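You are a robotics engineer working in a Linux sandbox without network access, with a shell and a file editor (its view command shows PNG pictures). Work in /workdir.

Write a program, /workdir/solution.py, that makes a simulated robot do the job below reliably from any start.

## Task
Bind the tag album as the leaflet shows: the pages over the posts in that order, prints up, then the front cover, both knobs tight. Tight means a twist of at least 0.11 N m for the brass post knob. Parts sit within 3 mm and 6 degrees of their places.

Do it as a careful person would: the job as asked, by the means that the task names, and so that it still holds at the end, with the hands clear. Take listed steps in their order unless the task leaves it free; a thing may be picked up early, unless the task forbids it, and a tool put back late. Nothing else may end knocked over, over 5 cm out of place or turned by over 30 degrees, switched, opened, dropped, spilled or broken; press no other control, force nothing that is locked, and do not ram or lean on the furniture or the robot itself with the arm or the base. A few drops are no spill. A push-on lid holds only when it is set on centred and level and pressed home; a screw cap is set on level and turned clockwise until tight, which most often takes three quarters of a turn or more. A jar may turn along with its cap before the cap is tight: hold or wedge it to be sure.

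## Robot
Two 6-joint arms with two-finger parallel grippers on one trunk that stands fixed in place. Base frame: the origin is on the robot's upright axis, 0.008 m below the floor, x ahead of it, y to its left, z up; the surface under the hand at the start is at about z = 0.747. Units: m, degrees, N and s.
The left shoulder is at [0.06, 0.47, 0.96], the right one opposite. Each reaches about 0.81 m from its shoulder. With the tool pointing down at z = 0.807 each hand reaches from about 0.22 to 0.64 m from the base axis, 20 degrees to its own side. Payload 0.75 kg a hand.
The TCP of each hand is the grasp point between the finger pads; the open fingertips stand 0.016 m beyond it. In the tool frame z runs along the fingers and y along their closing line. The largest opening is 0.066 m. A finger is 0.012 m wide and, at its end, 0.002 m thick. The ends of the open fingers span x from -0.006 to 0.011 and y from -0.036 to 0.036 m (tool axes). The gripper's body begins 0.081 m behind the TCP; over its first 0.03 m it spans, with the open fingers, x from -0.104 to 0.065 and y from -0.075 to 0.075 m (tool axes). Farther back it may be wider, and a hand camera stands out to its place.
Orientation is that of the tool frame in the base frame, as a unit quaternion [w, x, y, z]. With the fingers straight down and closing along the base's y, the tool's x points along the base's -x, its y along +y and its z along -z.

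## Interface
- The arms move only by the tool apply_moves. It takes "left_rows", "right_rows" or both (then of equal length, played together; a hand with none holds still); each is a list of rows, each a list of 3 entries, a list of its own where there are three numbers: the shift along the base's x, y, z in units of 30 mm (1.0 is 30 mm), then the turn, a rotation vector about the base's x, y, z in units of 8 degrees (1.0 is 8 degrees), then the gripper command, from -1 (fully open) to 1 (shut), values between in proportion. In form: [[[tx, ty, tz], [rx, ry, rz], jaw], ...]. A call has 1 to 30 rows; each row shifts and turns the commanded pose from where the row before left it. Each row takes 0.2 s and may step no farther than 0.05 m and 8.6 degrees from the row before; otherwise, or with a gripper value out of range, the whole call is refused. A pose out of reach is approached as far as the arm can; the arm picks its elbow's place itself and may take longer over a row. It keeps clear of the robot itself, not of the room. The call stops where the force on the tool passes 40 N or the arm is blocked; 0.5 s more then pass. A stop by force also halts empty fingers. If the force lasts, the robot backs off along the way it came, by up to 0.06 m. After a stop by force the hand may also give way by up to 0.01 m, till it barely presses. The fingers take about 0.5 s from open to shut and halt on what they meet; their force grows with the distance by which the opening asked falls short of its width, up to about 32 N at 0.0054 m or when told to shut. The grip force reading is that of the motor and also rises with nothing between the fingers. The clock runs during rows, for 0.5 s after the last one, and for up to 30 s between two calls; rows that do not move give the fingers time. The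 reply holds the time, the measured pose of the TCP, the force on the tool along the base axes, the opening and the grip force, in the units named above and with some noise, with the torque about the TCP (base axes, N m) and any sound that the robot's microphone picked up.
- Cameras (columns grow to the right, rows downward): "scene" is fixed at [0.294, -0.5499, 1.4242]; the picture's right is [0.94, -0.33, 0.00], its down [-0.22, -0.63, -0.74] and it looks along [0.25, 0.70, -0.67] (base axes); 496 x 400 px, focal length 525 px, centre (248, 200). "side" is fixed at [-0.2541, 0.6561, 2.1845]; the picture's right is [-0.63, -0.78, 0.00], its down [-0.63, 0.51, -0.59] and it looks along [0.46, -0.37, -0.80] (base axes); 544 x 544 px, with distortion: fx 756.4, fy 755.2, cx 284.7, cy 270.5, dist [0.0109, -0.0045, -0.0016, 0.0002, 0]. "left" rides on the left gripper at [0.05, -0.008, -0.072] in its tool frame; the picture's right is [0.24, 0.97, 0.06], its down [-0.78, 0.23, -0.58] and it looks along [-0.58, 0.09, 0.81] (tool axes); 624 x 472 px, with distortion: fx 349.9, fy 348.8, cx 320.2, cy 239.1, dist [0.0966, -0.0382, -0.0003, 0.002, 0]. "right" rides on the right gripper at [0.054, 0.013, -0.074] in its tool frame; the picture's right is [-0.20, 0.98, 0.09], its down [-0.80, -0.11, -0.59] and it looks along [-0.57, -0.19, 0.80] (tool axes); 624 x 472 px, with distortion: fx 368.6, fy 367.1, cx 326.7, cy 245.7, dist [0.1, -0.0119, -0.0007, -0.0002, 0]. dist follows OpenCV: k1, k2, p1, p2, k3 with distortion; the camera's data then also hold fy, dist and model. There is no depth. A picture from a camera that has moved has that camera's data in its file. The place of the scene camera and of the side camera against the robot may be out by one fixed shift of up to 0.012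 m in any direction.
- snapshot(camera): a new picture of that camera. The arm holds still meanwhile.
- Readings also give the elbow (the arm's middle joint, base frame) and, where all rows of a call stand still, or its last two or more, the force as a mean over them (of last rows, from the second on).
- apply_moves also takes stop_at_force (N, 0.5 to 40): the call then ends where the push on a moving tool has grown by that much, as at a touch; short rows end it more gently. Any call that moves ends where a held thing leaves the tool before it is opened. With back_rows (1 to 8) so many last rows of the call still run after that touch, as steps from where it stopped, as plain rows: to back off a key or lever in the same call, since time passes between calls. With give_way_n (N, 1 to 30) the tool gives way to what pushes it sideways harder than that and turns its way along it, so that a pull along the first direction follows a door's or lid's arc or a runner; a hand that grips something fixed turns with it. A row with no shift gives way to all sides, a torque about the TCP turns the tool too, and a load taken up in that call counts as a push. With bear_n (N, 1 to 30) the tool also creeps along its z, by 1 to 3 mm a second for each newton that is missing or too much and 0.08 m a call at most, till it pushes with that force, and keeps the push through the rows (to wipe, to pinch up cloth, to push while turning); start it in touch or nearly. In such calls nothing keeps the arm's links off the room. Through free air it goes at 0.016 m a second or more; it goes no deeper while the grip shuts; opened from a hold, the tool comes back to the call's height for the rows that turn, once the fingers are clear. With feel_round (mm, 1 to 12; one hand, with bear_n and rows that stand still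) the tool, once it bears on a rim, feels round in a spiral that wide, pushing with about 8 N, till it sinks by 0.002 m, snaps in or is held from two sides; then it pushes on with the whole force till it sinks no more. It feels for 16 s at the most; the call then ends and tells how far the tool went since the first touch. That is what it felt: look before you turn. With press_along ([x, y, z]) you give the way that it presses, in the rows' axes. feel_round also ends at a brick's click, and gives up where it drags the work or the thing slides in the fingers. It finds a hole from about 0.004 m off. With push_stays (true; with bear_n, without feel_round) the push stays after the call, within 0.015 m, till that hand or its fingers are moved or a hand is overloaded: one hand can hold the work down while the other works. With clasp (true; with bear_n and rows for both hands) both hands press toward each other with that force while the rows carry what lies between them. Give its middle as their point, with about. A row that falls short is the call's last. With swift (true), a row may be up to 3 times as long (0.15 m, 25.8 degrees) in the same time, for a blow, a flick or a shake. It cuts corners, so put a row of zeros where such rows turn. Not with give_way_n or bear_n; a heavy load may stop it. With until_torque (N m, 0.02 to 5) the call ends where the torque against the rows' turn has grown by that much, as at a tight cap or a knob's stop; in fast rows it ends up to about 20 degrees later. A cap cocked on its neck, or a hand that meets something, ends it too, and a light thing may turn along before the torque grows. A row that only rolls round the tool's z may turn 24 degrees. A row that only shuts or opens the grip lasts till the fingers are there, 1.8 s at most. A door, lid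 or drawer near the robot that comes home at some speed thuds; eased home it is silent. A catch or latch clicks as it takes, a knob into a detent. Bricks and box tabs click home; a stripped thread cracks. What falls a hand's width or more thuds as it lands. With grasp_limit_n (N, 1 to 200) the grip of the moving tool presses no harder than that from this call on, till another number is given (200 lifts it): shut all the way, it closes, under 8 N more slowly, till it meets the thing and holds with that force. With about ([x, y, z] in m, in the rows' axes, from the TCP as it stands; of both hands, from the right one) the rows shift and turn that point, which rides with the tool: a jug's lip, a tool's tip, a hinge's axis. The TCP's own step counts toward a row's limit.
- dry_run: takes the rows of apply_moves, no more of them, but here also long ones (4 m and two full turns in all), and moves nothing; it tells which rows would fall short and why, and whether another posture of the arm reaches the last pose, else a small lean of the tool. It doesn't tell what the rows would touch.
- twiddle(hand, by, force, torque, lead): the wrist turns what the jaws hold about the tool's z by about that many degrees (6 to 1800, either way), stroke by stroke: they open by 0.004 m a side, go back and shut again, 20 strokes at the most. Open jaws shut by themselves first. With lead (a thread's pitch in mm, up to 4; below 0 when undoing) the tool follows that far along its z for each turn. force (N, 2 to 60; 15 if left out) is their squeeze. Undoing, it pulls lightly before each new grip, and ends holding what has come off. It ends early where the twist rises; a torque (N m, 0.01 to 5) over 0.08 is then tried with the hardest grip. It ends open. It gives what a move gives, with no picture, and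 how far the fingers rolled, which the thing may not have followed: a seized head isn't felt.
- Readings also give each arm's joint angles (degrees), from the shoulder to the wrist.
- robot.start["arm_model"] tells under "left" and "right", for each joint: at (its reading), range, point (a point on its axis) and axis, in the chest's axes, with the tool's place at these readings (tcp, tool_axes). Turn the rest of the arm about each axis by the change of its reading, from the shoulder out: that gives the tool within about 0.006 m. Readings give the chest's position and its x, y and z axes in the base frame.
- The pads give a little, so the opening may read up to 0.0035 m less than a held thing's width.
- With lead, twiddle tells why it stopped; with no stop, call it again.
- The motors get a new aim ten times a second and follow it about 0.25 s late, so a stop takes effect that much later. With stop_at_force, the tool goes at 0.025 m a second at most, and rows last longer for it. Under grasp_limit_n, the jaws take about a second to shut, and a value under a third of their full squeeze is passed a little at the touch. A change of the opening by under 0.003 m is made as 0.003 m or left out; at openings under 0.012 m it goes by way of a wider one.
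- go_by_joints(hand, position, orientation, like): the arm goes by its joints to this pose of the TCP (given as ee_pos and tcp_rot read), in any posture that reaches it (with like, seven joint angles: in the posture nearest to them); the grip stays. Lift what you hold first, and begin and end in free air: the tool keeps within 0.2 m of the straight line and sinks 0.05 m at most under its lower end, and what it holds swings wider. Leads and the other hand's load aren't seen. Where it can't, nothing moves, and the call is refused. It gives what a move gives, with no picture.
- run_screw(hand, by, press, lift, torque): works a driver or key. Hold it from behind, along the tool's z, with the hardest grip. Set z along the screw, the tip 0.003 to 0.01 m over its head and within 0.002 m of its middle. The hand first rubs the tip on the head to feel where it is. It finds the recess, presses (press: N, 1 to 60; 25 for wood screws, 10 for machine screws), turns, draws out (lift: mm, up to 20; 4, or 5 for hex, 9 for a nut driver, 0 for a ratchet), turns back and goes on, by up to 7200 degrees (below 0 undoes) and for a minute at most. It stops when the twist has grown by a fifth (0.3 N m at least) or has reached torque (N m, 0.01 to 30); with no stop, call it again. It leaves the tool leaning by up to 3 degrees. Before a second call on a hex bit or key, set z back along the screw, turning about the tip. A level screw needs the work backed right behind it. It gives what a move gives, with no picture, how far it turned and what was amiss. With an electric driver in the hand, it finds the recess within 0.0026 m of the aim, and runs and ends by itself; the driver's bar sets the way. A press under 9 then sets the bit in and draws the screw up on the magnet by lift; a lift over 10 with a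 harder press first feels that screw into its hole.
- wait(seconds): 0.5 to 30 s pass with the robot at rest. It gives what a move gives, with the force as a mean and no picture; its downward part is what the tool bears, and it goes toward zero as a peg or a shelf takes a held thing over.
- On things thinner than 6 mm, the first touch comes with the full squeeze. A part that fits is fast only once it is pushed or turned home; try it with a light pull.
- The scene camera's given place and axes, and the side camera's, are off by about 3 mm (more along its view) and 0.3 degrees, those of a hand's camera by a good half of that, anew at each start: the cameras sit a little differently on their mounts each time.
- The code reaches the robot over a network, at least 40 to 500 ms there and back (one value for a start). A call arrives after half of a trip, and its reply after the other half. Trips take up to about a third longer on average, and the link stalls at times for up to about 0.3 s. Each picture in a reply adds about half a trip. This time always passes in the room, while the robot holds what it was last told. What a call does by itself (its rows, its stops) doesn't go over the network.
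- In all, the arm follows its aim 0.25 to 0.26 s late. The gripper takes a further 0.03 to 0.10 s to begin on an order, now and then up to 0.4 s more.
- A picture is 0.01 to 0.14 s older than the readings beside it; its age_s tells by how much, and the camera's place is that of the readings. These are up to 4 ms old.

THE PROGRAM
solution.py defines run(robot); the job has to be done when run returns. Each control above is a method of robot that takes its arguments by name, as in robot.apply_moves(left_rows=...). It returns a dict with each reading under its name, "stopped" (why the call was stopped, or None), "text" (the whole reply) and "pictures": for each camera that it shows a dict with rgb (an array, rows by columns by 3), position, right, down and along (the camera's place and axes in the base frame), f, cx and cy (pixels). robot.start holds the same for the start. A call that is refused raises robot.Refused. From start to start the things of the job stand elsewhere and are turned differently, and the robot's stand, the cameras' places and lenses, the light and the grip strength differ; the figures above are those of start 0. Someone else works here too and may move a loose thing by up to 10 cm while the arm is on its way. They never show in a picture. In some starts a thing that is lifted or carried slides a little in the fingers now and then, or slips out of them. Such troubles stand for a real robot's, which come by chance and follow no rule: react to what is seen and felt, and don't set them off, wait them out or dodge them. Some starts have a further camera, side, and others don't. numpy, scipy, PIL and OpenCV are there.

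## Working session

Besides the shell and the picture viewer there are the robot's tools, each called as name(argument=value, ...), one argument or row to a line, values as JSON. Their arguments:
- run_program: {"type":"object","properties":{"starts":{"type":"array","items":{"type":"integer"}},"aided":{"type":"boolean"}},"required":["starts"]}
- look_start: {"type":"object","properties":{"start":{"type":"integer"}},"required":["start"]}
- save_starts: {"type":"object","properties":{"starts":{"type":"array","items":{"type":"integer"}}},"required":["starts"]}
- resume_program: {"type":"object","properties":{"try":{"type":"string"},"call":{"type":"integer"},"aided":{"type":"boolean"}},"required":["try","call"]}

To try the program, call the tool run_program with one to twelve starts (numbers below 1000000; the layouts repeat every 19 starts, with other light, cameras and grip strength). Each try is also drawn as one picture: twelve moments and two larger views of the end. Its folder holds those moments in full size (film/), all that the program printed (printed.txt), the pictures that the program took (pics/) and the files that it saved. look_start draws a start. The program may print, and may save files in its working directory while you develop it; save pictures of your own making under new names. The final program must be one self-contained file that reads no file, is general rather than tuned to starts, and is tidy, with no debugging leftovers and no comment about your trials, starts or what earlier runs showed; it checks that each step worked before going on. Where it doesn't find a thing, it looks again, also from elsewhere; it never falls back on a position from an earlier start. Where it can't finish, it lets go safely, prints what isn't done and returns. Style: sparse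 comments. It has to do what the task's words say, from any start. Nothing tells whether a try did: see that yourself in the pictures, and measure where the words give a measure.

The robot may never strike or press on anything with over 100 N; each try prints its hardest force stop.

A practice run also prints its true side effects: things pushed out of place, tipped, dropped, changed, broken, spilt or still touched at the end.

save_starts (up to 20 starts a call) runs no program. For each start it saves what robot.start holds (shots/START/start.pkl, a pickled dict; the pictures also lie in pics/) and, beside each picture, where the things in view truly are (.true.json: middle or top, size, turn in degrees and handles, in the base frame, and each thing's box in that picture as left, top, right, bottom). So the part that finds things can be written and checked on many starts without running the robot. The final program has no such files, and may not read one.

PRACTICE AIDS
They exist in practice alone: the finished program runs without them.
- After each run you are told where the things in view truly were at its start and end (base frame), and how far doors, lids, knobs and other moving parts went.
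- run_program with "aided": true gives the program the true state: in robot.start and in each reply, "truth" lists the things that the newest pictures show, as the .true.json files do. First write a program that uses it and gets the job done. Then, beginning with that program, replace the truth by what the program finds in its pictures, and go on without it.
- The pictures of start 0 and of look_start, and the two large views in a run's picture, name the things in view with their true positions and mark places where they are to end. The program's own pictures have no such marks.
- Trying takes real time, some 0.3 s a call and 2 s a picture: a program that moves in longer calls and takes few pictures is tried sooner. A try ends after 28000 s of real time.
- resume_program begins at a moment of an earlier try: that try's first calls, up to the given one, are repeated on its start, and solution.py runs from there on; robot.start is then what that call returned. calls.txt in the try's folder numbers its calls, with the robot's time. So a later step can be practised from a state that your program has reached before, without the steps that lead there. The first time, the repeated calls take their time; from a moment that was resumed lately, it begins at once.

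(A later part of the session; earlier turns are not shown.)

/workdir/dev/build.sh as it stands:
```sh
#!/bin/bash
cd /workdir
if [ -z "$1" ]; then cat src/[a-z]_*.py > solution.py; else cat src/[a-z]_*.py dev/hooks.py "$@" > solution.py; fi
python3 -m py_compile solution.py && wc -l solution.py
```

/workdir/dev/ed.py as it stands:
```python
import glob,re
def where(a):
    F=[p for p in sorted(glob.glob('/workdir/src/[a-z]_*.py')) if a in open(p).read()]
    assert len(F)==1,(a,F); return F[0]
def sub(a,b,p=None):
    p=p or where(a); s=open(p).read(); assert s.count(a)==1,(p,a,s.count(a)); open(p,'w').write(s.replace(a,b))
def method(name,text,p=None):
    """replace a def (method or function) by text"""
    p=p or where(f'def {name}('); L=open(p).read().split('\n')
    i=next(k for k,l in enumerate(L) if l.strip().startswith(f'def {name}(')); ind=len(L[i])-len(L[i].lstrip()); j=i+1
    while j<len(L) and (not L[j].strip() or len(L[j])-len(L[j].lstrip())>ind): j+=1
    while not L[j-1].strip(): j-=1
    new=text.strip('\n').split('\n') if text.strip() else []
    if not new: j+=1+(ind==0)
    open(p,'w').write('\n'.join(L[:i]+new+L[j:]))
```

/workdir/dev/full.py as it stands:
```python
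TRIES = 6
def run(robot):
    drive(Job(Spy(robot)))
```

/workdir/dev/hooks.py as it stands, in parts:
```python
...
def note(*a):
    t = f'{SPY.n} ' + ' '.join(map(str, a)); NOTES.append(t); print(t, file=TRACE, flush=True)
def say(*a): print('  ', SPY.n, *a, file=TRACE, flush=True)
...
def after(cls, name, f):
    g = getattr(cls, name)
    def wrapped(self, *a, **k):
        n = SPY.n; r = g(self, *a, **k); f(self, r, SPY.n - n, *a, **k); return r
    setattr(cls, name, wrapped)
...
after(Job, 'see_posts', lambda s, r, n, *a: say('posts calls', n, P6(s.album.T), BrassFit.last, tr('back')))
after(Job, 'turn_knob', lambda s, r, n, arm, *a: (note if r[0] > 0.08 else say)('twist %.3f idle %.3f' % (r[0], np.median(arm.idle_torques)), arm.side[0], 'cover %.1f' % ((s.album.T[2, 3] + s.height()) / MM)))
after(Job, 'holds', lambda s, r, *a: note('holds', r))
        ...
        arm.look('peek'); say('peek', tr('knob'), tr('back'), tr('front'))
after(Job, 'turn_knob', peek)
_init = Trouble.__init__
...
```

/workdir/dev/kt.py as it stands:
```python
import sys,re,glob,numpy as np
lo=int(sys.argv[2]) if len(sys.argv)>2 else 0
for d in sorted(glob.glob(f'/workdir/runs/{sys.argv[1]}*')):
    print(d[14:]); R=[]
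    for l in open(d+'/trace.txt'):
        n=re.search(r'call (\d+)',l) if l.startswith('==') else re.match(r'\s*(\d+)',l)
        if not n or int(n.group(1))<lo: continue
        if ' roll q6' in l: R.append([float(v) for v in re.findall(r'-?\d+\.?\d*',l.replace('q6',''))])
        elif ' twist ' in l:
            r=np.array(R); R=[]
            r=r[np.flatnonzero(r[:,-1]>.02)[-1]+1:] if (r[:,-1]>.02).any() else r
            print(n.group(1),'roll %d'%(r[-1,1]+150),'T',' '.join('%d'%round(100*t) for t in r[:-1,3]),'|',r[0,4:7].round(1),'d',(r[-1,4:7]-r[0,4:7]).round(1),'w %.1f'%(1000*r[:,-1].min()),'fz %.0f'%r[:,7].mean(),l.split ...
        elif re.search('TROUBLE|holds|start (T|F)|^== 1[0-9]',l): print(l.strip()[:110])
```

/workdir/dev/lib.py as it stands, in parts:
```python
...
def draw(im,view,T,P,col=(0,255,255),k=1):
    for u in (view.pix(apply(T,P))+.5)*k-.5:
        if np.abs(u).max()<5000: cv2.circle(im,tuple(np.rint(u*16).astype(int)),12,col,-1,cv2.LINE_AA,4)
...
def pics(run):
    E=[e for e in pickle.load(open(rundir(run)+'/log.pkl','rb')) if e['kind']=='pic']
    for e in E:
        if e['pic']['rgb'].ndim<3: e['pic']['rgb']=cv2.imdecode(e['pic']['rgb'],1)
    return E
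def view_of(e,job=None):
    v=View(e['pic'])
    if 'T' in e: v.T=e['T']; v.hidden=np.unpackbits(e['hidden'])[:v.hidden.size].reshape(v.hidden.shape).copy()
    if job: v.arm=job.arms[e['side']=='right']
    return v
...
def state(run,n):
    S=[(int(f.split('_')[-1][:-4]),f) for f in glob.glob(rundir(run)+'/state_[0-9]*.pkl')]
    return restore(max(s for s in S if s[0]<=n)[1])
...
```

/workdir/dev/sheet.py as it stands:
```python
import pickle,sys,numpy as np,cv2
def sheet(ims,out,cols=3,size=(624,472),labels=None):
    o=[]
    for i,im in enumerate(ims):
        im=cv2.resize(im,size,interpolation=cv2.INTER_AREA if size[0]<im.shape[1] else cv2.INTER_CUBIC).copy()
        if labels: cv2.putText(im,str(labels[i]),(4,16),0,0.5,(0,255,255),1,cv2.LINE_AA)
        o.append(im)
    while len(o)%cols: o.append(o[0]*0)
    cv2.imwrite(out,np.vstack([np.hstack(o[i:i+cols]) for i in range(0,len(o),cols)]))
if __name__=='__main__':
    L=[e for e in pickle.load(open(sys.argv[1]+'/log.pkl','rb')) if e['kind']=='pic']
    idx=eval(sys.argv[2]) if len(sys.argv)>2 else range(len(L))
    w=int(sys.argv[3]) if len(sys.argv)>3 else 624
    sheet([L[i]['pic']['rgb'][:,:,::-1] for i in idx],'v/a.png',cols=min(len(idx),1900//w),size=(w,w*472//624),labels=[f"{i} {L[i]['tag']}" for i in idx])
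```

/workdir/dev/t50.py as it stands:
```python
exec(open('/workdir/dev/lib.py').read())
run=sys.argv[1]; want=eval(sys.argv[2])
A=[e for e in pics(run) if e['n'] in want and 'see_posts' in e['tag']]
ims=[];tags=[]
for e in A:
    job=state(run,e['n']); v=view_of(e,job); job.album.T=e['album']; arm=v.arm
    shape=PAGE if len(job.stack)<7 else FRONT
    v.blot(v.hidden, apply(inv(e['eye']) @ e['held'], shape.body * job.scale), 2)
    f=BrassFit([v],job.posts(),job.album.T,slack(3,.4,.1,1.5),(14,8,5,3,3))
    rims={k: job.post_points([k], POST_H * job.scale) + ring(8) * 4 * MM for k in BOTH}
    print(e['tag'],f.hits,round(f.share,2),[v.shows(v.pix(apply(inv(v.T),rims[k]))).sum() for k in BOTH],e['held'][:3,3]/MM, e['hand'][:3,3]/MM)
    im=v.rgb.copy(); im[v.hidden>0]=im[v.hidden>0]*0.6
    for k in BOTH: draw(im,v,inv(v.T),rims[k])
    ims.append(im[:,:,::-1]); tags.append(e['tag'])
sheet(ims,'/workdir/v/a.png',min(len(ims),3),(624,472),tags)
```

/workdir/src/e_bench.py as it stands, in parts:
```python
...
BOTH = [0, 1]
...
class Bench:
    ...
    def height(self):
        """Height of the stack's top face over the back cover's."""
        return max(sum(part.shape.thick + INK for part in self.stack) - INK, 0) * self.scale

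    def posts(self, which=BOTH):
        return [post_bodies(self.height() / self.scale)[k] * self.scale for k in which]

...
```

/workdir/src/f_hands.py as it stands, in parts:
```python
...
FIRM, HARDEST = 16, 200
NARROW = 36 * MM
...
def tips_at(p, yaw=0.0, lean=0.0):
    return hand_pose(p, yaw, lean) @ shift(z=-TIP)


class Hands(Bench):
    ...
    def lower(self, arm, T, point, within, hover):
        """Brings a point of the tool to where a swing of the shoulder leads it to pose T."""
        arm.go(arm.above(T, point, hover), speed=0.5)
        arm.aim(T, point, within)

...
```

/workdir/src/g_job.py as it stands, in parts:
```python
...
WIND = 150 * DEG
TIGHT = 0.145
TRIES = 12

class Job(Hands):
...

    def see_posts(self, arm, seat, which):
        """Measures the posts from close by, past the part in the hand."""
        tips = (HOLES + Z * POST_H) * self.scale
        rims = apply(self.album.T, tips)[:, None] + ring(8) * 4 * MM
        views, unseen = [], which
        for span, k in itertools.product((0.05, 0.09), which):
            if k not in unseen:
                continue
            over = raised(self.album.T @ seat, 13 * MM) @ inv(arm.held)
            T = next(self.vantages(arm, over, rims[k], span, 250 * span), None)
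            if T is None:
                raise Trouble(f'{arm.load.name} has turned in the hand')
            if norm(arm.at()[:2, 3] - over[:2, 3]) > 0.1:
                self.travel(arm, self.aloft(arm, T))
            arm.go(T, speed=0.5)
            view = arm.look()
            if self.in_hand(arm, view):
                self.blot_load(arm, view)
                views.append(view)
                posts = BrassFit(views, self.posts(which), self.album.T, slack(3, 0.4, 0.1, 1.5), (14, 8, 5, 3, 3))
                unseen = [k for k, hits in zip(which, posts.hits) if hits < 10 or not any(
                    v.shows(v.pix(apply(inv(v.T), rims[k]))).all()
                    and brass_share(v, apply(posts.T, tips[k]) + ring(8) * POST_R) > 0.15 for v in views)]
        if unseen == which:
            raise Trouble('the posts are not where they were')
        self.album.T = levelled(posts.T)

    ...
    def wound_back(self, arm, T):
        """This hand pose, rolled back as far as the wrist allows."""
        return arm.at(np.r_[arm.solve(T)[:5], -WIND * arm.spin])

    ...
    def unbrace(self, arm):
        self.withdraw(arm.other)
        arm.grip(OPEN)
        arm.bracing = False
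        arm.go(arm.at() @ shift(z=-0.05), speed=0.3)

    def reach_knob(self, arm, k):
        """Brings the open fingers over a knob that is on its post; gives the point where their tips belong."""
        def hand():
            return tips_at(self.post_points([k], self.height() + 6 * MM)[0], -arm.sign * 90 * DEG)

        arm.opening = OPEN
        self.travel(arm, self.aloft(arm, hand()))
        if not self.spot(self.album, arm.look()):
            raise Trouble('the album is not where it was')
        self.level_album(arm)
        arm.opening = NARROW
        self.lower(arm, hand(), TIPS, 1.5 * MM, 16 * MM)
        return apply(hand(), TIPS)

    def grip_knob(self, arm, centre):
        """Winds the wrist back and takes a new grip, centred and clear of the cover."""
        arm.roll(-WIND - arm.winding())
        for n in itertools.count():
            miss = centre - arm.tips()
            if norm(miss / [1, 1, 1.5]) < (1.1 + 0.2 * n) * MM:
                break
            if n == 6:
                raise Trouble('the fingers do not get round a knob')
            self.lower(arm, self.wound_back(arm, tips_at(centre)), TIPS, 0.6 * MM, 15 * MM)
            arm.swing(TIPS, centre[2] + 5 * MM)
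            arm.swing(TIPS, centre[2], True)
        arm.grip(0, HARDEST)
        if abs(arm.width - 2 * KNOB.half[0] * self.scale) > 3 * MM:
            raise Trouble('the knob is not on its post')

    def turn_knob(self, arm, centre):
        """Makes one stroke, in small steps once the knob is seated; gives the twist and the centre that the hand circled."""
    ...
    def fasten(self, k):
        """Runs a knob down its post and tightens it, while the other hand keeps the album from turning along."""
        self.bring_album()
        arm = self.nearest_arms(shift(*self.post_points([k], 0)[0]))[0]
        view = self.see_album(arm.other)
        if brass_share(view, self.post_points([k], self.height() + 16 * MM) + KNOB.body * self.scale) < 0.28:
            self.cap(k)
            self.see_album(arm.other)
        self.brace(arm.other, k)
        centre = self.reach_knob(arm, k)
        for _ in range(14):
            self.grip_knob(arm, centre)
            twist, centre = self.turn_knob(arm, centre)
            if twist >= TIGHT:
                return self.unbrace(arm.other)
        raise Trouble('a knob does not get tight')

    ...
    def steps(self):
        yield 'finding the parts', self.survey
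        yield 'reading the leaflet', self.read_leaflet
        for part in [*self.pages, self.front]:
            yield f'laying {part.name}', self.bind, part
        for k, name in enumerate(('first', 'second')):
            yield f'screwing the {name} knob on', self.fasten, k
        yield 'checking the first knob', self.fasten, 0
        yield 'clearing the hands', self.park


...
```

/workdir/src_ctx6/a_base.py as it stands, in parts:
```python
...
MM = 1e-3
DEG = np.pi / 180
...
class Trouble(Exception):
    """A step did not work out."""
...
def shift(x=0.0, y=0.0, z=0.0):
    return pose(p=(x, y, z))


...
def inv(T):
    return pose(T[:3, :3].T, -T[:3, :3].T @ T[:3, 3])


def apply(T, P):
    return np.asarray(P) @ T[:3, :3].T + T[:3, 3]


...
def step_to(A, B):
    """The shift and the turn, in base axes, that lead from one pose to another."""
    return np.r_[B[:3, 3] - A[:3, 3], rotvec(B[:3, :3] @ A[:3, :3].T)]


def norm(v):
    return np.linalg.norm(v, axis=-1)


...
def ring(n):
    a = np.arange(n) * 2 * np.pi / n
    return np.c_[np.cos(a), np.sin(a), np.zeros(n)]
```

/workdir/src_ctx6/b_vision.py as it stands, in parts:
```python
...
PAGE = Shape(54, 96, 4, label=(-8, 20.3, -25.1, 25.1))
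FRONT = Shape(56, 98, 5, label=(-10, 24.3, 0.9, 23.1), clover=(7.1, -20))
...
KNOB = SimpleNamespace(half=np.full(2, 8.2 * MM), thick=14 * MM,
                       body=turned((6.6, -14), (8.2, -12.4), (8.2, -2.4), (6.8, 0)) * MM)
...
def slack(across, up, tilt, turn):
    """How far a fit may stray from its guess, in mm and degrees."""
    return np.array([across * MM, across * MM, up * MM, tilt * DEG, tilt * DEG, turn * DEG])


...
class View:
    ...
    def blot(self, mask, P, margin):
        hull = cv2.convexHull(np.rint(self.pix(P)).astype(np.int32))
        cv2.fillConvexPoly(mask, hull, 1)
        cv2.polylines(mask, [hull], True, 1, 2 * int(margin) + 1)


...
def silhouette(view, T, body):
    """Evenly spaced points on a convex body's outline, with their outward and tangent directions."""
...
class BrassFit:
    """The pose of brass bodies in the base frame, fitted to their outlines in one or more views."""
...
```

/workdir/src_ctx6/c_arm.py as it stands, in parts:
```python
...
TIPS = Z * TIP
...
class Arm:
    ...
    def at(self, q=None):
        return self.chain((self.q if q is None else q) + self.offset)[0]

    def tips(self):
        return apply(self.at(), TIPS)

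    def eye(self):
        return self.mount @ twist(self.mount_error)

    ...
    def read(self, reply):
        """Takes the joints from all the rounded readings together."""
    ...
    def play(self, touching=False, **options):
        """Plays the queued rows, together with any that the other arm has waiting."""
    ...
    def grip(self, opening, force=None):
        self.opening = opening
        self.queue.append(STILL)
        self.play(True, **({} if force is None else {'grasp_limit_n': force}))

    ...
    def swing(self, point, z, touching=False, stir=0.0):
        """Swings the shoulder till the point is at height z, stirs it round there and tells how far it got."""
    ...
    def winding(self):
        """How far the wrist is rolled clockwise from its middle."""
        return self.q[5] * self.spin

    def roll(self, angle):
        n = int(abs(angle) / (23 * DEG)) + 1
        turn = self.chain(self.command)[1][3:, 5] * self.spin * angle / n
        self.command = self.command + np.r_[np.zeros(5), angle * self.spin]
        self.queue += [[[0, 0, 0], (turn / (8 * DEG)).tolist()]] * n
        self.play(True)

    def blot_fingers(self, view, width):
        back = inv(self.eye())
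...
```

```bash
cd /workdir && python3 - <<'E'
exec(open('/workdir/dev/ed.py').read())
sub("TIGHT = 0.145\n","SEATED, TIGHT, AMPLY_TIGHT = 0.06, 0.12, 0.17\n")
sub('''        """Brings the open fingers over a knob that is on its post; gives the point where their tips belong."""''',
'''        """Brings the open fingers over a knob on its post; gives their tips' place in the bracing hand's frame."""''')
sub("""        return apply(hand(), TIPS)
""","""        return apply(inv(arm.other.at()) @ hand(), TIPS)
""")
method('grip_knob','''
    def grip_knob(self, arm, centre):
        """Winds the wrist back and takes a new grip, centred and clear of the cover."""
        arm.roll(-WIND - arm.winding())
        for n in itertools.count():
            goal = apply(arm.other.at(), centre)
            if norm((goal - arm.tips()) @ arm.at()[:3, :3] / [1, 1.3, 1.6]) < (1.1 + 0.2 * n) * MM:
                break
            if n == 6:
                raise Trouble('the fingers do not get round a knob')
            self.lower(arm, self.wound_back(arm, tips_at(goal)), TIPS, 0.6 * MM, 15 * MM)
            arm.swing(TIPS, goal[2] + 5 * MM)
            arm.swing(TIPS, goal[2], True)
        arm.grip(0, HARDEST)
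        if abs(arm.width - 2 * KNOB.half[0] * self.scale) > 3 * MM:
            raise Trouble('the knob is not on its post')
''')
method('turn_knob','''
    def run_down(self, arm, centre):
        """Turns the knob while it runs freely; gives the twist at the end and the centre that the hand circled."""
        poses, twist = [], 0
        while arm.winding() < WIND - 8 * DEG and twist < SEATED:
            poses.append(inv(arm.other.at()) @ arm.at())
            twist = arm.roll(min(22 * DEG, WIND - arm.winding()))
            if twist > SEATED:
                twist = min(twist, arm.roll(4 * DEG) * 1.3)
            else:
                arm.idle_torques.append(arm.torque)
        if len(poses) > 7:
            poses = arm.other.at() @ poses
            rows = np.vstack([np.c_[np.eye(2), T[:2, :2]] for T in poses])
            circle = np.linalg.lstsq(rows, np.ravel([apply(T, TIPS)[:2] for T in poses]), rcond=None)[0]
            centre = apply(inv(arm.other.at()), np.r_[circle[:2], apply(arm.other.at(), centre)[2]])
        return twist, centre

    def tighten(self, arm, centre):
        """Turns a seated knob in small steps till it is amply tight or the fingers slip; gives the highest twist."""
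        def offset():
            return apply(inv(arm.at()) @ arm.other.at(), centre)[0]

        start, twists, best = offset(), [arm.roll(4 * DEG)], 0
        while best < AMPLY_TIGHT and len(twists) < 12 and abs(offset() - start) < 1.8 * MM and arm.winding() < WIND + 8 * DEG:
            twists.append(arm.roll(4 * DEG))
            best = max(best, np.mean(twists[-2:]))
        return best
''')
sub("""        for _ in range(14):
            self.grip_knob(arm, centre)
            twist, centre = self.turn_knob(arm, centre)
            if twist >= TIGHT:
                return self.unbrace(arm.other)
""","""        twists = [0]
        for _ in range(16):
            self.grip_knob(arm, centre)
            twist, centre = self.run_down(arm, centre) if twists[-1] < SEATED else (SEATED, centre)
            if twist >= SEATED:
                twist = self.tighten(arm, centre) if arm.winding() < WIND - 20 * DEG else SEATED
            arm.roll(-1 * DEG)
            arm.grip(NARROW)
            if twist >= AMPLY_TIGHT or min(twist, max(twists[-3:])) >= TIGHT:
                return self.unbrace(arm.other)
            twists.append(twist)
""")
sub("""    def roll(self, angle):
""","""    def roll(self, angle):
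        \"\"\"Rolls the wrist clockwise; gives the twist that it then meets beyond its own friction.\"\"\"
""")
sub("""        self.queue += [[[0, 0, 0], (turn / (8 * DEG)).tolist()]] * n
        self.play(True)
""","""        self.queue += [[[0, 0, 0], (turn / (8 * DEG)).tolist()]] * n
        self.play(True)
        return self.torque - np.median(self.idle_torques)
""")
sub("        yield 'checking the first knob', self.fasten, 0\n","")
s=open('dev/hooks.py').read()
s=s.replace("""after(Job, 'turn_knob', lambda s, r, n, arm, *a: (note if r[0] > 0.08 else say)('twist %.3f idle %.3f' % (r[0], np.median(arm.idle_torques)), arm.side[0], 'cover %.1f' % ((s.album.T[2, 3] + s.height()) / MM)))""",
"""after(Job, 'run_down', lambda s, r, n, arm, *a: say('twist %.3f idle %.3f' % (r[0], np.median(arm.idle_torques)), arm.side[0], 'cover %.1f' % ((s.album.T[2, 3] + s.height()) / MM)))
after(Job, 'tighten', lambda s, r, n, arm, *a: note('twist %.3f' % r, arm.side[0], n, 'steps', SPY.last[arm.side + '_gripper_force']))""")
s=s.replace("after(Job, 'turn_knob', peek)","after(Job, 'tighten', peek)")
open('dev/hooks.py','w').write(s)
E
sed -i 's/for t in r\[:-1,3\]/for t in r[:,3]/' dev/kt.py
grep "TROUBLE\|==" runs/035_start1005/trace.txt | cut -c1-150 | head -30; for r in 1004 1006 1007; do grep "TROUBLE" runs/035_start$r/trace.txt | cut -c1-150; done
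```

```text
== 0 finding the parts call 2 clock 0.0
== 1 reading the leaflet call 32 clock 44.0
== 2 laying the blue page call 36 clock 50.0
== 3 laying the yellow page call 80 clock 117.0
== 4 laying the red page call 107 clock 164.1
== 5 laying the green page call 132 clock 207.0
== 6 laying the pink page call 155 clock 244.2
== 7 laying the purple page call 197 clock 313.8
209 TROUBLE the left arm was stopped: stopped in row 5 (left hand): the held thing ['go', 'follow', 'play']
212 TROUBLE the purple page is not in the hand ['free_hands', 'put', 'in_hand']
259 TROUBLE the right arm was stopped: stopped in row 5 (right hand): the held thi ['go', 'follow', 'play']
317 TROUBLE the purple page does not go over the posts ['attempt', 'bind', 'thread']
== 8 laying the orange page call 356 clock 551.8
== 9 laying the front cover call 379 clock 585.8
388 TROUBLE the left arm was stopped: stopped in row 12 (left hand): the held thin ['go', 'follow', 'play']
== 10 screwing the first knob on call 417 clock 646.4
== 11 screwing the second knob on call 655 clock 966.6
882 TROUBLE the right arm was stopped: stopped in row 1 (right hand): the held thi ['turn_knob', 'roll', 'play']
927 TROUBLE the right arm was stopped: stopped in row 1 (right hand): the held thi ['turn_knob', 'roll', 'play']
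1122 TROUBLE the right arm was stopped: stopped in row 1 (right hand): the held thi ['turn_knob', 'roll', 'play']
1189 TROUBLE the right arm was stopped: stopped in row 1 (right hand): the held thi ['turn_knob', 'roll', 'play']
1197 TROUBLE the album has moved ['fasten', 'see_album', 'level_album']
1250 TROUBLE the right arm was stopped: stopped in row 1 (right hand): the held thi ['turn_knob', 'roll', 'play']
131 TROUBLE the left arm was stopped: stopped in row 9 (left hand): the held thing ['go', 'follow', 'play']
133 TROUBLE the red page is not in the hand ['free_hands', 'put', 'in_hand']
548 TROUBLE a knob has moved ['carry', 'take', 'seize']
```

```bash
cd /workdir && awk '$1>=200 && $1<=420' runs/035_start1005/trace.txt | grep -v "False\|aim calls" | sed 's/\[\]//g' | cut -c1-150
```

```text
   202 spot left the purple page [463.89 100.63 761.25] yaw -96.7 tilt 0.0 
   203 swing miss -2.3 z 753.0 True
   208 in_hand True 0.0533 [1.55 0.12 8.15] up [ 0.28 -0.14] [311.66 -25.36 807.4 ] yaw -90.4 tilt 0.7 
209 !! stopped in row 5 (left hand): the held thing left the tool; the commanded pose is now the  
209 TROUBLE the left arm was stopped: stopped in row 5 (left hand): the held thing ['go', 'follow', 'play']
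212 TROUBLE the purple page is not in the hand ['free_hands', 'put', 'in_hand']
   247 spot left the purple page [285.7  -26.51 769.79] yaw -89.7 tilt 0.0 
   250 spot right the purple page [285.28 -23.78 772.11] yaw -89.3 tilt 0.0 
   255 spot right the purple page [285.35 -23.74 771.92] yaw -89.6 tilt 0.0 
   256 swing miss -1.9 z 764.0 True
259 !! stopped in row 5 (right hand): the held thing left the tool; the commanded pose is now the 
259 TROUBLE the right arm was stopped: stopped in row 5 (right hand): the held thi ['go', 'follow', 'play']
   262 spot right the purple page [270.17 -72.96 743.6 ] yaw -84.7 tilt 0.0 
   264 spot right the back cover [308.59  -3.73 746.33] yaw -90.1 tilt 0.0 
   266 spot right the purple page [270.73 -73.24 745.33] yaw -84.6 tilt 0.0 
   271 spot right the purple page [270.84 -73.4  744.23] yaw -84.8 tilt 0.0 
   272 swing miss 2.3 z 740.6 True
   276 in_hand True 0.0533 [-0.78 -0.04 11.84] up [ 0.89 -0.79] [340.43 -27.25 815.26] yaw -90.2 tilt 1.2 
   278 in_hand True 0.0533 [-0.78 -0.05 11.9 ] up [ 0.98 -0.85] [303.86 -25.61 807.12] yaw -89.8 tilt 0.1 
   280 in_hand True 0.0533 [-0.8  -0.05 11.9 ] up [ 0.95 -0.85] [302.54 -29.03 806.98] yaw -90.2 tilt 0.1 
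   280 posts calls 6 [310.84  -1.95 746.08] yaw -88.3 tilt 0.0 (array([24,  4]), 0.19, -0.3) 
   282 swing miss 2.4 z 796.6
   285 swing miss 3.3 z 787.0 True
   286 swing miss 3.1 z 785.8 True 0.0015
   287 in_hand True 0.0533 [-1.15 -0.07 12.17] up [-7.11 -1.11] [311.57   0.23 789.39] yaw -88.1 tilt 8.5 
   288 swing miss -2.6 z 800.5
   290 in_hand True 0.0533 [-1.18 -0.06 12.2 ] up [-7.22 -1.32] [344.94 -23.25 816.94] yaw -88.6 tilt 0.4 
   292 in_hand True 0.0533 [-1.13 -0.06 12.13] up [-7.24 -1.01] [306.2  -23.58 806.7 ] yaw -88.3 tilt 0.3 
   294 in_hand True 0.0533 [-1.13 -0.05 12.11] up [-7.25 -1.03] [304.19 -27.45 807.42] yaw -88.3 tilt 0.3 
   294 posts calls 6 [311.18   0.28 746.06] yaw -86.8 tilt 0.0 (array([23,  3]), 0.19, -0.3) 
   296 swing miss -0.9 z 793.2
   297 swing miss 5.7 z 789.4 True
   298 swing miss 3.5 z 786.2 True 0.0015
   299 in_hand True 0.0533 [-1.43 -0.07 12.32] up [-14.84  -1.35] [311.55  -0.08 789.95] yaw -87.0 tilt 7.8 
   300 swing miss -0.4 z 802.7
   302 in_hand True 0.0533 [-1.38 -0.04 12.17] up [-14.98  -1.43] [340.24 -19.1  816.48] yaw -86.9 tilt 0.4 
   304 in_hand True 0.0533 [-1.38 -0.05 12.2 ] up [-14.96  -1.42] [307.9  -21.14 807.2 ] yaw -86.9 tilt 0.1 
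   306 in_hand True 0.0533 [-1.4  -0.06 12.23] up [-14.95  -1.45] [305.07 -26.28 807.26] yaw -86.7 tilt 0.1 
   306 posts calls 6 [311.47   0.96 745.99] yaw -86.7 tilt 0.0 (array([40,  6]), 0.42, -0.6) 
   310 swing miss 0.2 z 794.2
   314 swing miss 5.9 z 789.5 True
   315 swing miss 4.8 z 787.4 True 0.0015
   316 in_hand True 0.0533 [-1.75 -0.09 12.79] up [-19.64  -1.55] [312.57   2.94 790.88] yaw -87.5 tilt 4.7 
   317 swing miss -0.1 z 802.9
317 TROUBLE the purple page does not go over the posts ['attempt', 'bind', 'thread']
   320 in_hand True 0.0533 [-1.72 -0.06 12.7 ] up [-19.76  -1.5 ] [ 280.27 -148.19  817.2 ] yaw -90.0 tilt 0.5 
   322 swing miss -1.0 z 759.5 True
   323 swing miss -0.8 z 747.2 True
   324 swing miss 8.4 z 743.8 True
   329 spot right the back cover [311.76   5.24 746.31] yaw -89.4 tilt 0.0 
   331 spot right the purple page [ 280.16 -148.61  745.05] yaw -90.3 tilt 0.0 
   335 spot right the purple page [ 280.18 -148.6   744.04] yaw -90.4 tilt 0.0 
   336 swing miss 2.3 z 740.3 True
   341 in_hand True 0.0533 [ 0.23 -0.01 11.69] up [-0.12 -0.51] [344.66 -13.88 815.99] yaw -89.5 tilt 0.9 
   343 in_hand True 0.0533 [ 0.22 -0.03 11.73] up [-0.01 -0.38] [305.48 -18.57 804.13] yaw -89.3 tilt 0.3 
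   343 posts calls 5 [310.98   4.42 746.05] yaw -89.2 tilt 0.0 (array([25, 25]), 0.53, -0.4) 
   345 swing miss -0.9 z 793.2
   349 swing miss 2.4 z 786.0 True
   350 swing miss 0.1 z 782.8 True 0.0015
   351 in_hand True 0.0533 [ 0.18 -0.05 11.77] up [-0.03 -0.43] [309.29   4.62 787.24] yaw -89.9 tilt 0.6 
   356 spot right the purple page [311.1    5.56 771.78] yaw -89.1 tilt 0.0 
   358 spot right the orange page [ 483.82 -325.6   758.75] yaw -61.9 tilt 0.0 
   361 spot right the orange page [ 483.82 -325.41  758.94] yaw -61.9 tilt 0.0 
   362 swing miss 2.8 z 755.7 True
   367 in_hand True 0.0533 [-0.56 -0.03 11.06] up [0.99 0.11] [343.66 -19.14 815.65] yaw -89.4 tilt 0.5 
   369 in_hand True 0.0533 [-0.57 -0.04 11.1 ] up [1.07 0.14] [307.36 -14.83 805.76] yaw -88.9 tilt 0.4 
   369 posts calls 5 [309.95   4.56 745.96] yaw -89.6 tilt 0.0 (array([27, 27]), 0.56, -0.4) 
   372 swing miss -0.3 z 793.8
   373 swing miss 1.5 z 785.0 True
   374 in_hand True 0.0533 [-0.57 -0.04 11.13] up [1.06 0.19] [309.68   3.48 789.04] yaw -89.2 tilt 0.5 
   379 spot right the orange page [310.62   4.89 776.65] yaw -89.4 tilt 0.0 
   381 spot left the front cover [640.81 147.6  761.19] yaw -102.3 tilt 0.0 
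   384 spot left the front cover [640.7  147.54 761.11] yaw -102.4 tilt 0.0 
   385 swing miss 0.8 z 754.9 True
388 !! stopped in row 12 (left hand): the held thing left the tool; the commanded pose is now the 
388 TROUBLE the left arm was stopped: stopped in row 12 (left hand): the held thin ['go', 'follow', 'play']
   391 spot left the front cover [503.99 121.93 761.42] yaw -161.8 tilt 9.7 
   393 spot left the back cover [310.22   4.74 746.68] yaw -89.4 tilt 0.0 
   395 spot left the front cover [504.18 121.85 761.55] yaw -161.5 tilt 9.6 
   398 spot left the front cover [504.06 121.96 761.45] yaw -161.5 tilt 9.6 
   399 swing miss -2.2 z 752.4 True
   404 in_hand True 0.0551 [-0.59  0.4   7.4 ] up [-5.58  0.52] [277.53 -27.08 807.84] yaw -89.3 tilt 0.7 
   406 in_hand True 0.0551 [-0.61  0.38  7.46] up [-5.67  0.15] [309.64 -23.02 808.6 ] yaw -89.4 tilt 0.4 
   406 posts calls 5 [309.3    4.   746.17] yaw -89.5 tilt 0.0 (array([39, 58]), 0.86, -0.5) 
   408 swing miss -1.8 z 792.4
   410 swing miss 4.4 z 788.1 True
   411 swing miss -1.3 z 781.5 True 0.0015
   412 in_hand True 0.0551 [-0.59  0.39  7.36] up [-5.38  0.43] [307.75   4.44 786.66] yaw -89.6 tilt 0.2 
   417 spot left the front cover [309.05   3.24 781.02] yaw -89.4 tilt 0.0 
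   419 spot left the back cover [308.89   3.36 745.15] yaw -89.5 tilt 0.0 
```

```bash
cd /workdir && python3 dev/t50.py 035_start1005 "list(range(274,295))"
```

```text
276 offer/see_posts [24  0] 0.5 [np.int64(8), np.int64(0)] [-1.13 -0.   12.34] [339.71 -27.26 827.1 ]
278 offer/see_posts [0 4] 0.08 [np.int64(0), np.int64(8)] [-0.78 -0.04 11.84] [303.29 -25.38 819.03]
280 offer/see_posts [0 6] 0.12 [np.int64(0), np.int64(8)] [-0.78 -0.05 11.9 ] [301.93 -28.81 818.88]
290 offer/see_posts [23  0] 0.48 [np.int64(8), np.int64(0)] [-1.15 -0.07 12.17] [342.23 -23.07 828.9 ]
292 offer/see_posts [0 4] 0.1 [np.int64(0), np.int64(8)] [-1.18 -0.06 12.2 ] [303.58 -23.36 818.6 ]
294 offer/see_posts [0 6] 0.12 [np.int64(0), np.int64(8)] [-1.13 -0.06 12.13] [301.58 -27.24 819.31]
```

View /workdir/v/a.png

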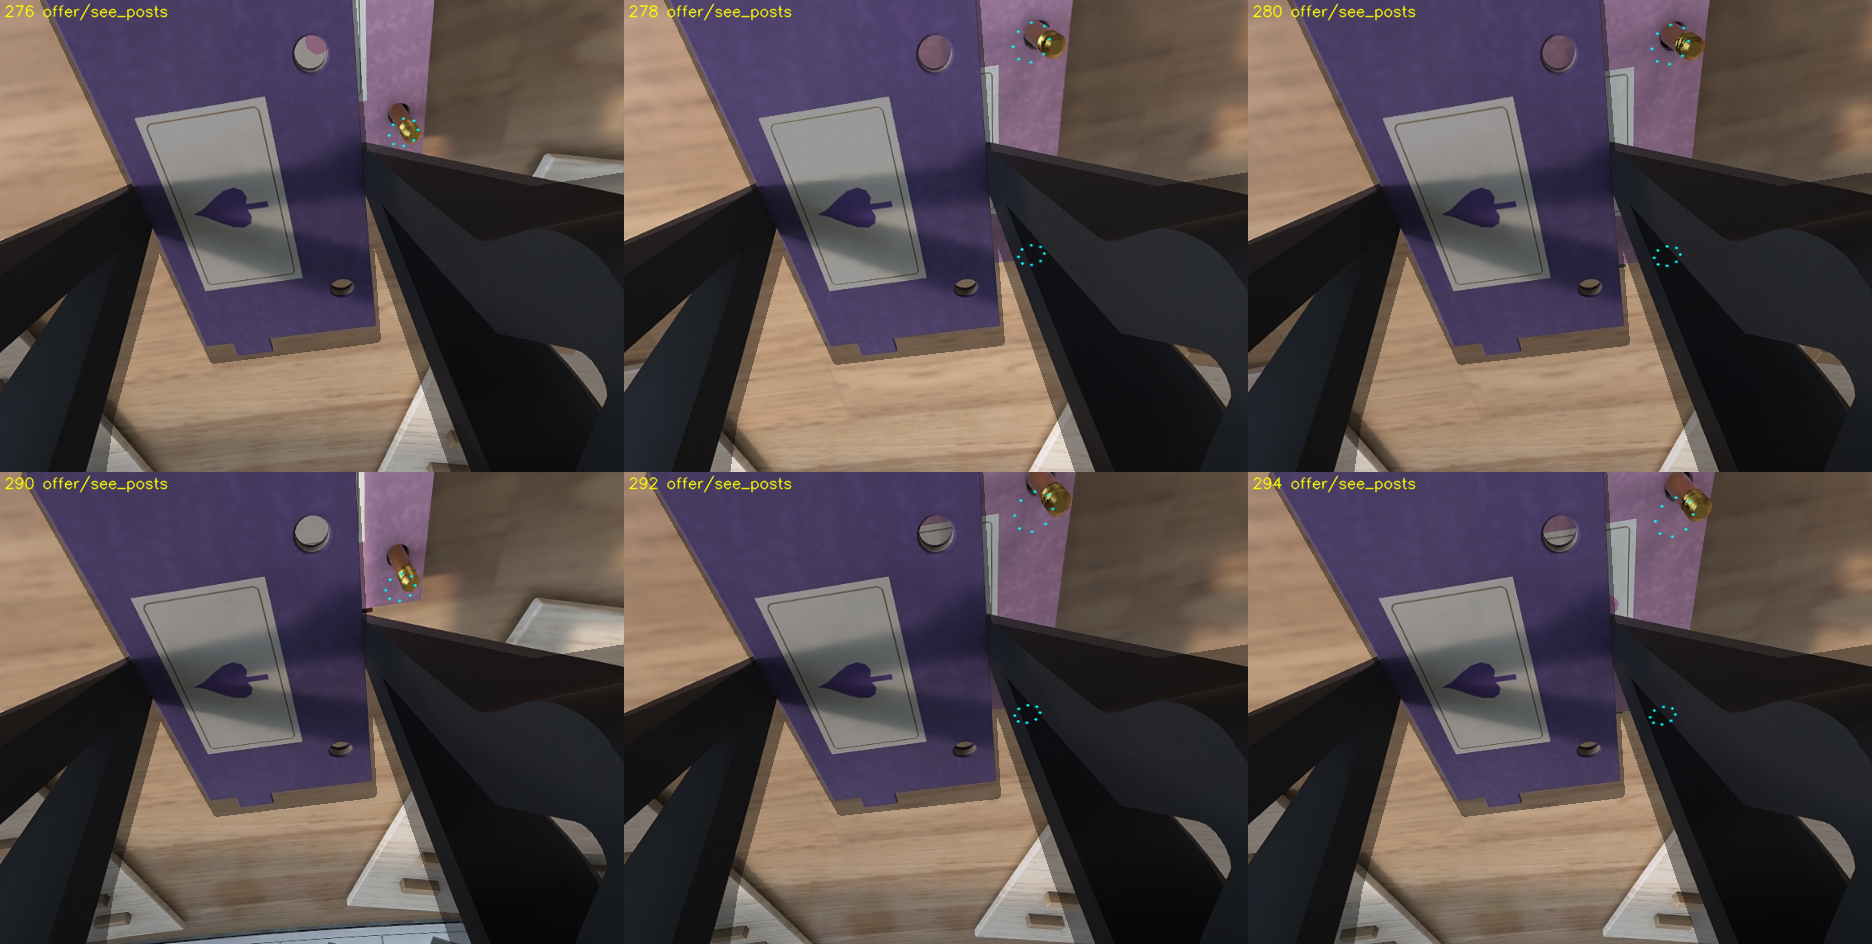

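```bash
cd /workdir && python3 - <<'E'
exec(open('/workdir/dev/ed.py').read())
sub("""                posts = BrassFit(views, self.posts(which), self.album.T, slack(3, 0.4, 0.1, 1.5), (14, 8, 5, 3, 3))
""","""                posts = self.fit_posts(views, which)
""")
sub("""    def see_posts(self, arm, seat, which):
""","""    def fit_posts(self, views, which):
        \"\"\"The posts' fit where they are expected, unless one that sets out from nearby is clearly better.\"\"\"
        fits = [BrassFit(views, self.posts(which), shift(*d) @ self.album.T, slack(3, 0.4, 0.1, 1.5), (14, 8, 5, 3, 3))
                for d in (np.zeros(3), *ring(6) * 4 * MM)]
        return max(fits, key=lambda fit: fit.hits.sum() + 8 * (fit is fits[0]))

    def see_posts(self, arm, seat, which):
""")
E
cat > dev/t53.py <<'E'
exec(open('/workdir/dev/lib.py').read())
tot=0
for d in sorted(glob.glob('/workdir/runs/02[678]*')+glob.glob('/workdir/runs/03[45]*')):
    run=d.split('/')[-1]
    A=[e for e in pics(run) if 'see_posts' in e['tag'] and e.get('album') is not None]; views=[]; last=0
    for e in A:
        job=state(run,e['n']); v=view_of(e,job); job.album.T=e['album']
        if len(job.stack)>7: continue
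        shape=PAGE if len(job.stack)<7 else FRONT
        v.blot(v.hidden, apply(inv(e['eye']) @ e['held'], shape.body * job.scale), 2)
        views=(views if e['n']-last<=3 else [])+[v]; last=e['n']; t=time.time()
        f=job.fit_posts(views,BOTH); t=time.time()-t; tot+=1
        g=BrassFit(views,job.posts(),job.album.T,slack(3,.4,.1,1.5),(14,8,5,3,3))
        if f.hits.sum()!=g.hits.sum(): print(run,e['n'],len(views),g.hits,f.hits,step_to(g.T,f.T)/U,'%.2f'%t)
print(tot)
E
python3 dev/t53.py; dev/build.sh dev/full.py
```

```text
026_start7 154 1 [18 14] [26 16] [-4.67 -1.58  0.01  0.   -0.   -0.46] 0.05
026_start7 162 1 [17  9] [20 15] [-4.14 -1.95  0.02  0.   -0.   -1.16] 0.05
026_start7 171 1 [17 11] [18 19] [-3.75 -2.03  0.03 -0.   -0.   -1.47] 0.05
026_start7 221 2 [16 11] [28 31] [-7.77 -3.26  0.09  0.   -0.01 -2.25] 0.10
026_start8 273 1 [28 25] [35 27] [ 0.23 -0.32 -0.06 -0.   -0.    0.23] 0.06
035_start1004 242 1 [8 5] [16  8] [-0.01  1.56  0.04  0.    0.    1.37] 0.06
035_start1005 278 2 [24  1] [28 24] [-0.93  2.21 -0.09 -0.    0.01 -3.76] 0.11
035_start1005 280 3 [24  4] [30 49] [-0.99  2.49 -0.1  -0.    0.01 -4.18] 0.15
035_start1005 292 2 [23  3] [23 23] [-1.3   1.77  0.08  0.   -0.01 -3.37] 0.11
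035_start1005 294 3 [23  3] [23 44] [-1.47  2.08  0.08  0.   -0.01 -3.94] 0.16
035_start1005 304 2 [40  5] [34 20] [-1.5   1.73  0.08  0.   -0.01 -3.42] 0.11
035_start1005 306 3 [40  6] [38 42] [-1.53  1.79  0.1   0.   -0.01 -3.53] 0.16
035_start1006 75 1 [18 11] [18 20] [-4.18 -4.06  0.1  -0.   -0.   -2.45] 0.06
276
1880 solution.py
```

```bash
cd /workdir && cat > dev/t54.py <<'E'
exec(open('/workdir/dev/lib.py').read())
ims=[];tags=[]
for run,ns in (('026_start7',(154,162,221)),('035_start1004',(242,)),('035_start1006',(75,)),('026_start8',(273,))):
    for e in pics(run):
        if e['n'] not in ns: continue
        job=state(run,e['n']); v=view_of(e,job); job.album.T=e['album']
        v.blot(v.hidden, apply(inv(e['eye']) @ e['held'], PAGE.body * job.scale), 2)
        f=job.fit_posts([v],BOTH); g=BrassFit([v],job.posts(),job.album.T,slack(3,.4,.1,1.5),(14,8,5,3,3))
        im=v.rgb.copy()
        for b in job.posts():
            for fit,col in ((g,(255,0,0)),(f,(0,255,255))): draw(im,v,inv(v.T)@fit.T,silhouette(v,inv(v.T)@fit.T,b)[0][::2],col)
        ims.append(im[:,:,::-1]); tags.append(run+' '+e['tag'])
sheet(ims,'/workdir/v/a.png',3,(624,472),tags)
E
python3 dev/t54.py; awk '$1>=60 && $1<=92' runs/035_start1006/trace.txt | cut -c1-140
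```

```text
   64 spot left the back cover [310.96   0.06 737.67] yaw 90.1 tilt 0.0 []
   66 spot left the blue page [623.13 287.31 753.33] yaw -103.2 tilt 0.0 []
   68 aim calls 0 [ 0.44 -0.63  0.16]
   69 spot left the blue page [623.21 287.42 753.33] yaw -103.2 tilt 0.0 []
   70 swing miss 0.5 z 747.6 True
   75 in_hand True 0.0566 [-2.    0.15  8.3 ] up [-3.7   0.68] [346.14  32.98 801.79] yaw 90.0 tilt 0.7 []
   77 in_hand True 0.0566 [-2.03  0.16  8.33] up [-3.66  0.5 ] [310.31  28.14 800.33] yaw 90.2 tilt 0.4 []
   79 in_hand True 0.0566 [-2.02  0.16  8.33] up [-3.66  0.53] [311.62  32.77 801.33] yaw 90.3 tilt 0.3 []
   79 posts calls 7 [311.22   0.2  737.63] yaw 89.9 tilt 0.0 (array([19, 54]), 0.81, -0.9) []
   81 aim calls 1 [ 0.36 -0.7  -0.17]
   82 swing miss -1.7 z 786.9
   85 aim calls 3 [ 0.1  -0.24 -0.06]
   86 swing miss 1.9 z 779.9 True
   87 in_hand True 0.0566 [-2.02  0.17  8.35] up [-3.54  0.61] [310.34   1.51 784.48] yaw 89.9 tilt 1.1 []
   92 spot left the blue page [311.32  -0.3  741.84] yaw 89.7 tilt 0.0 []
```

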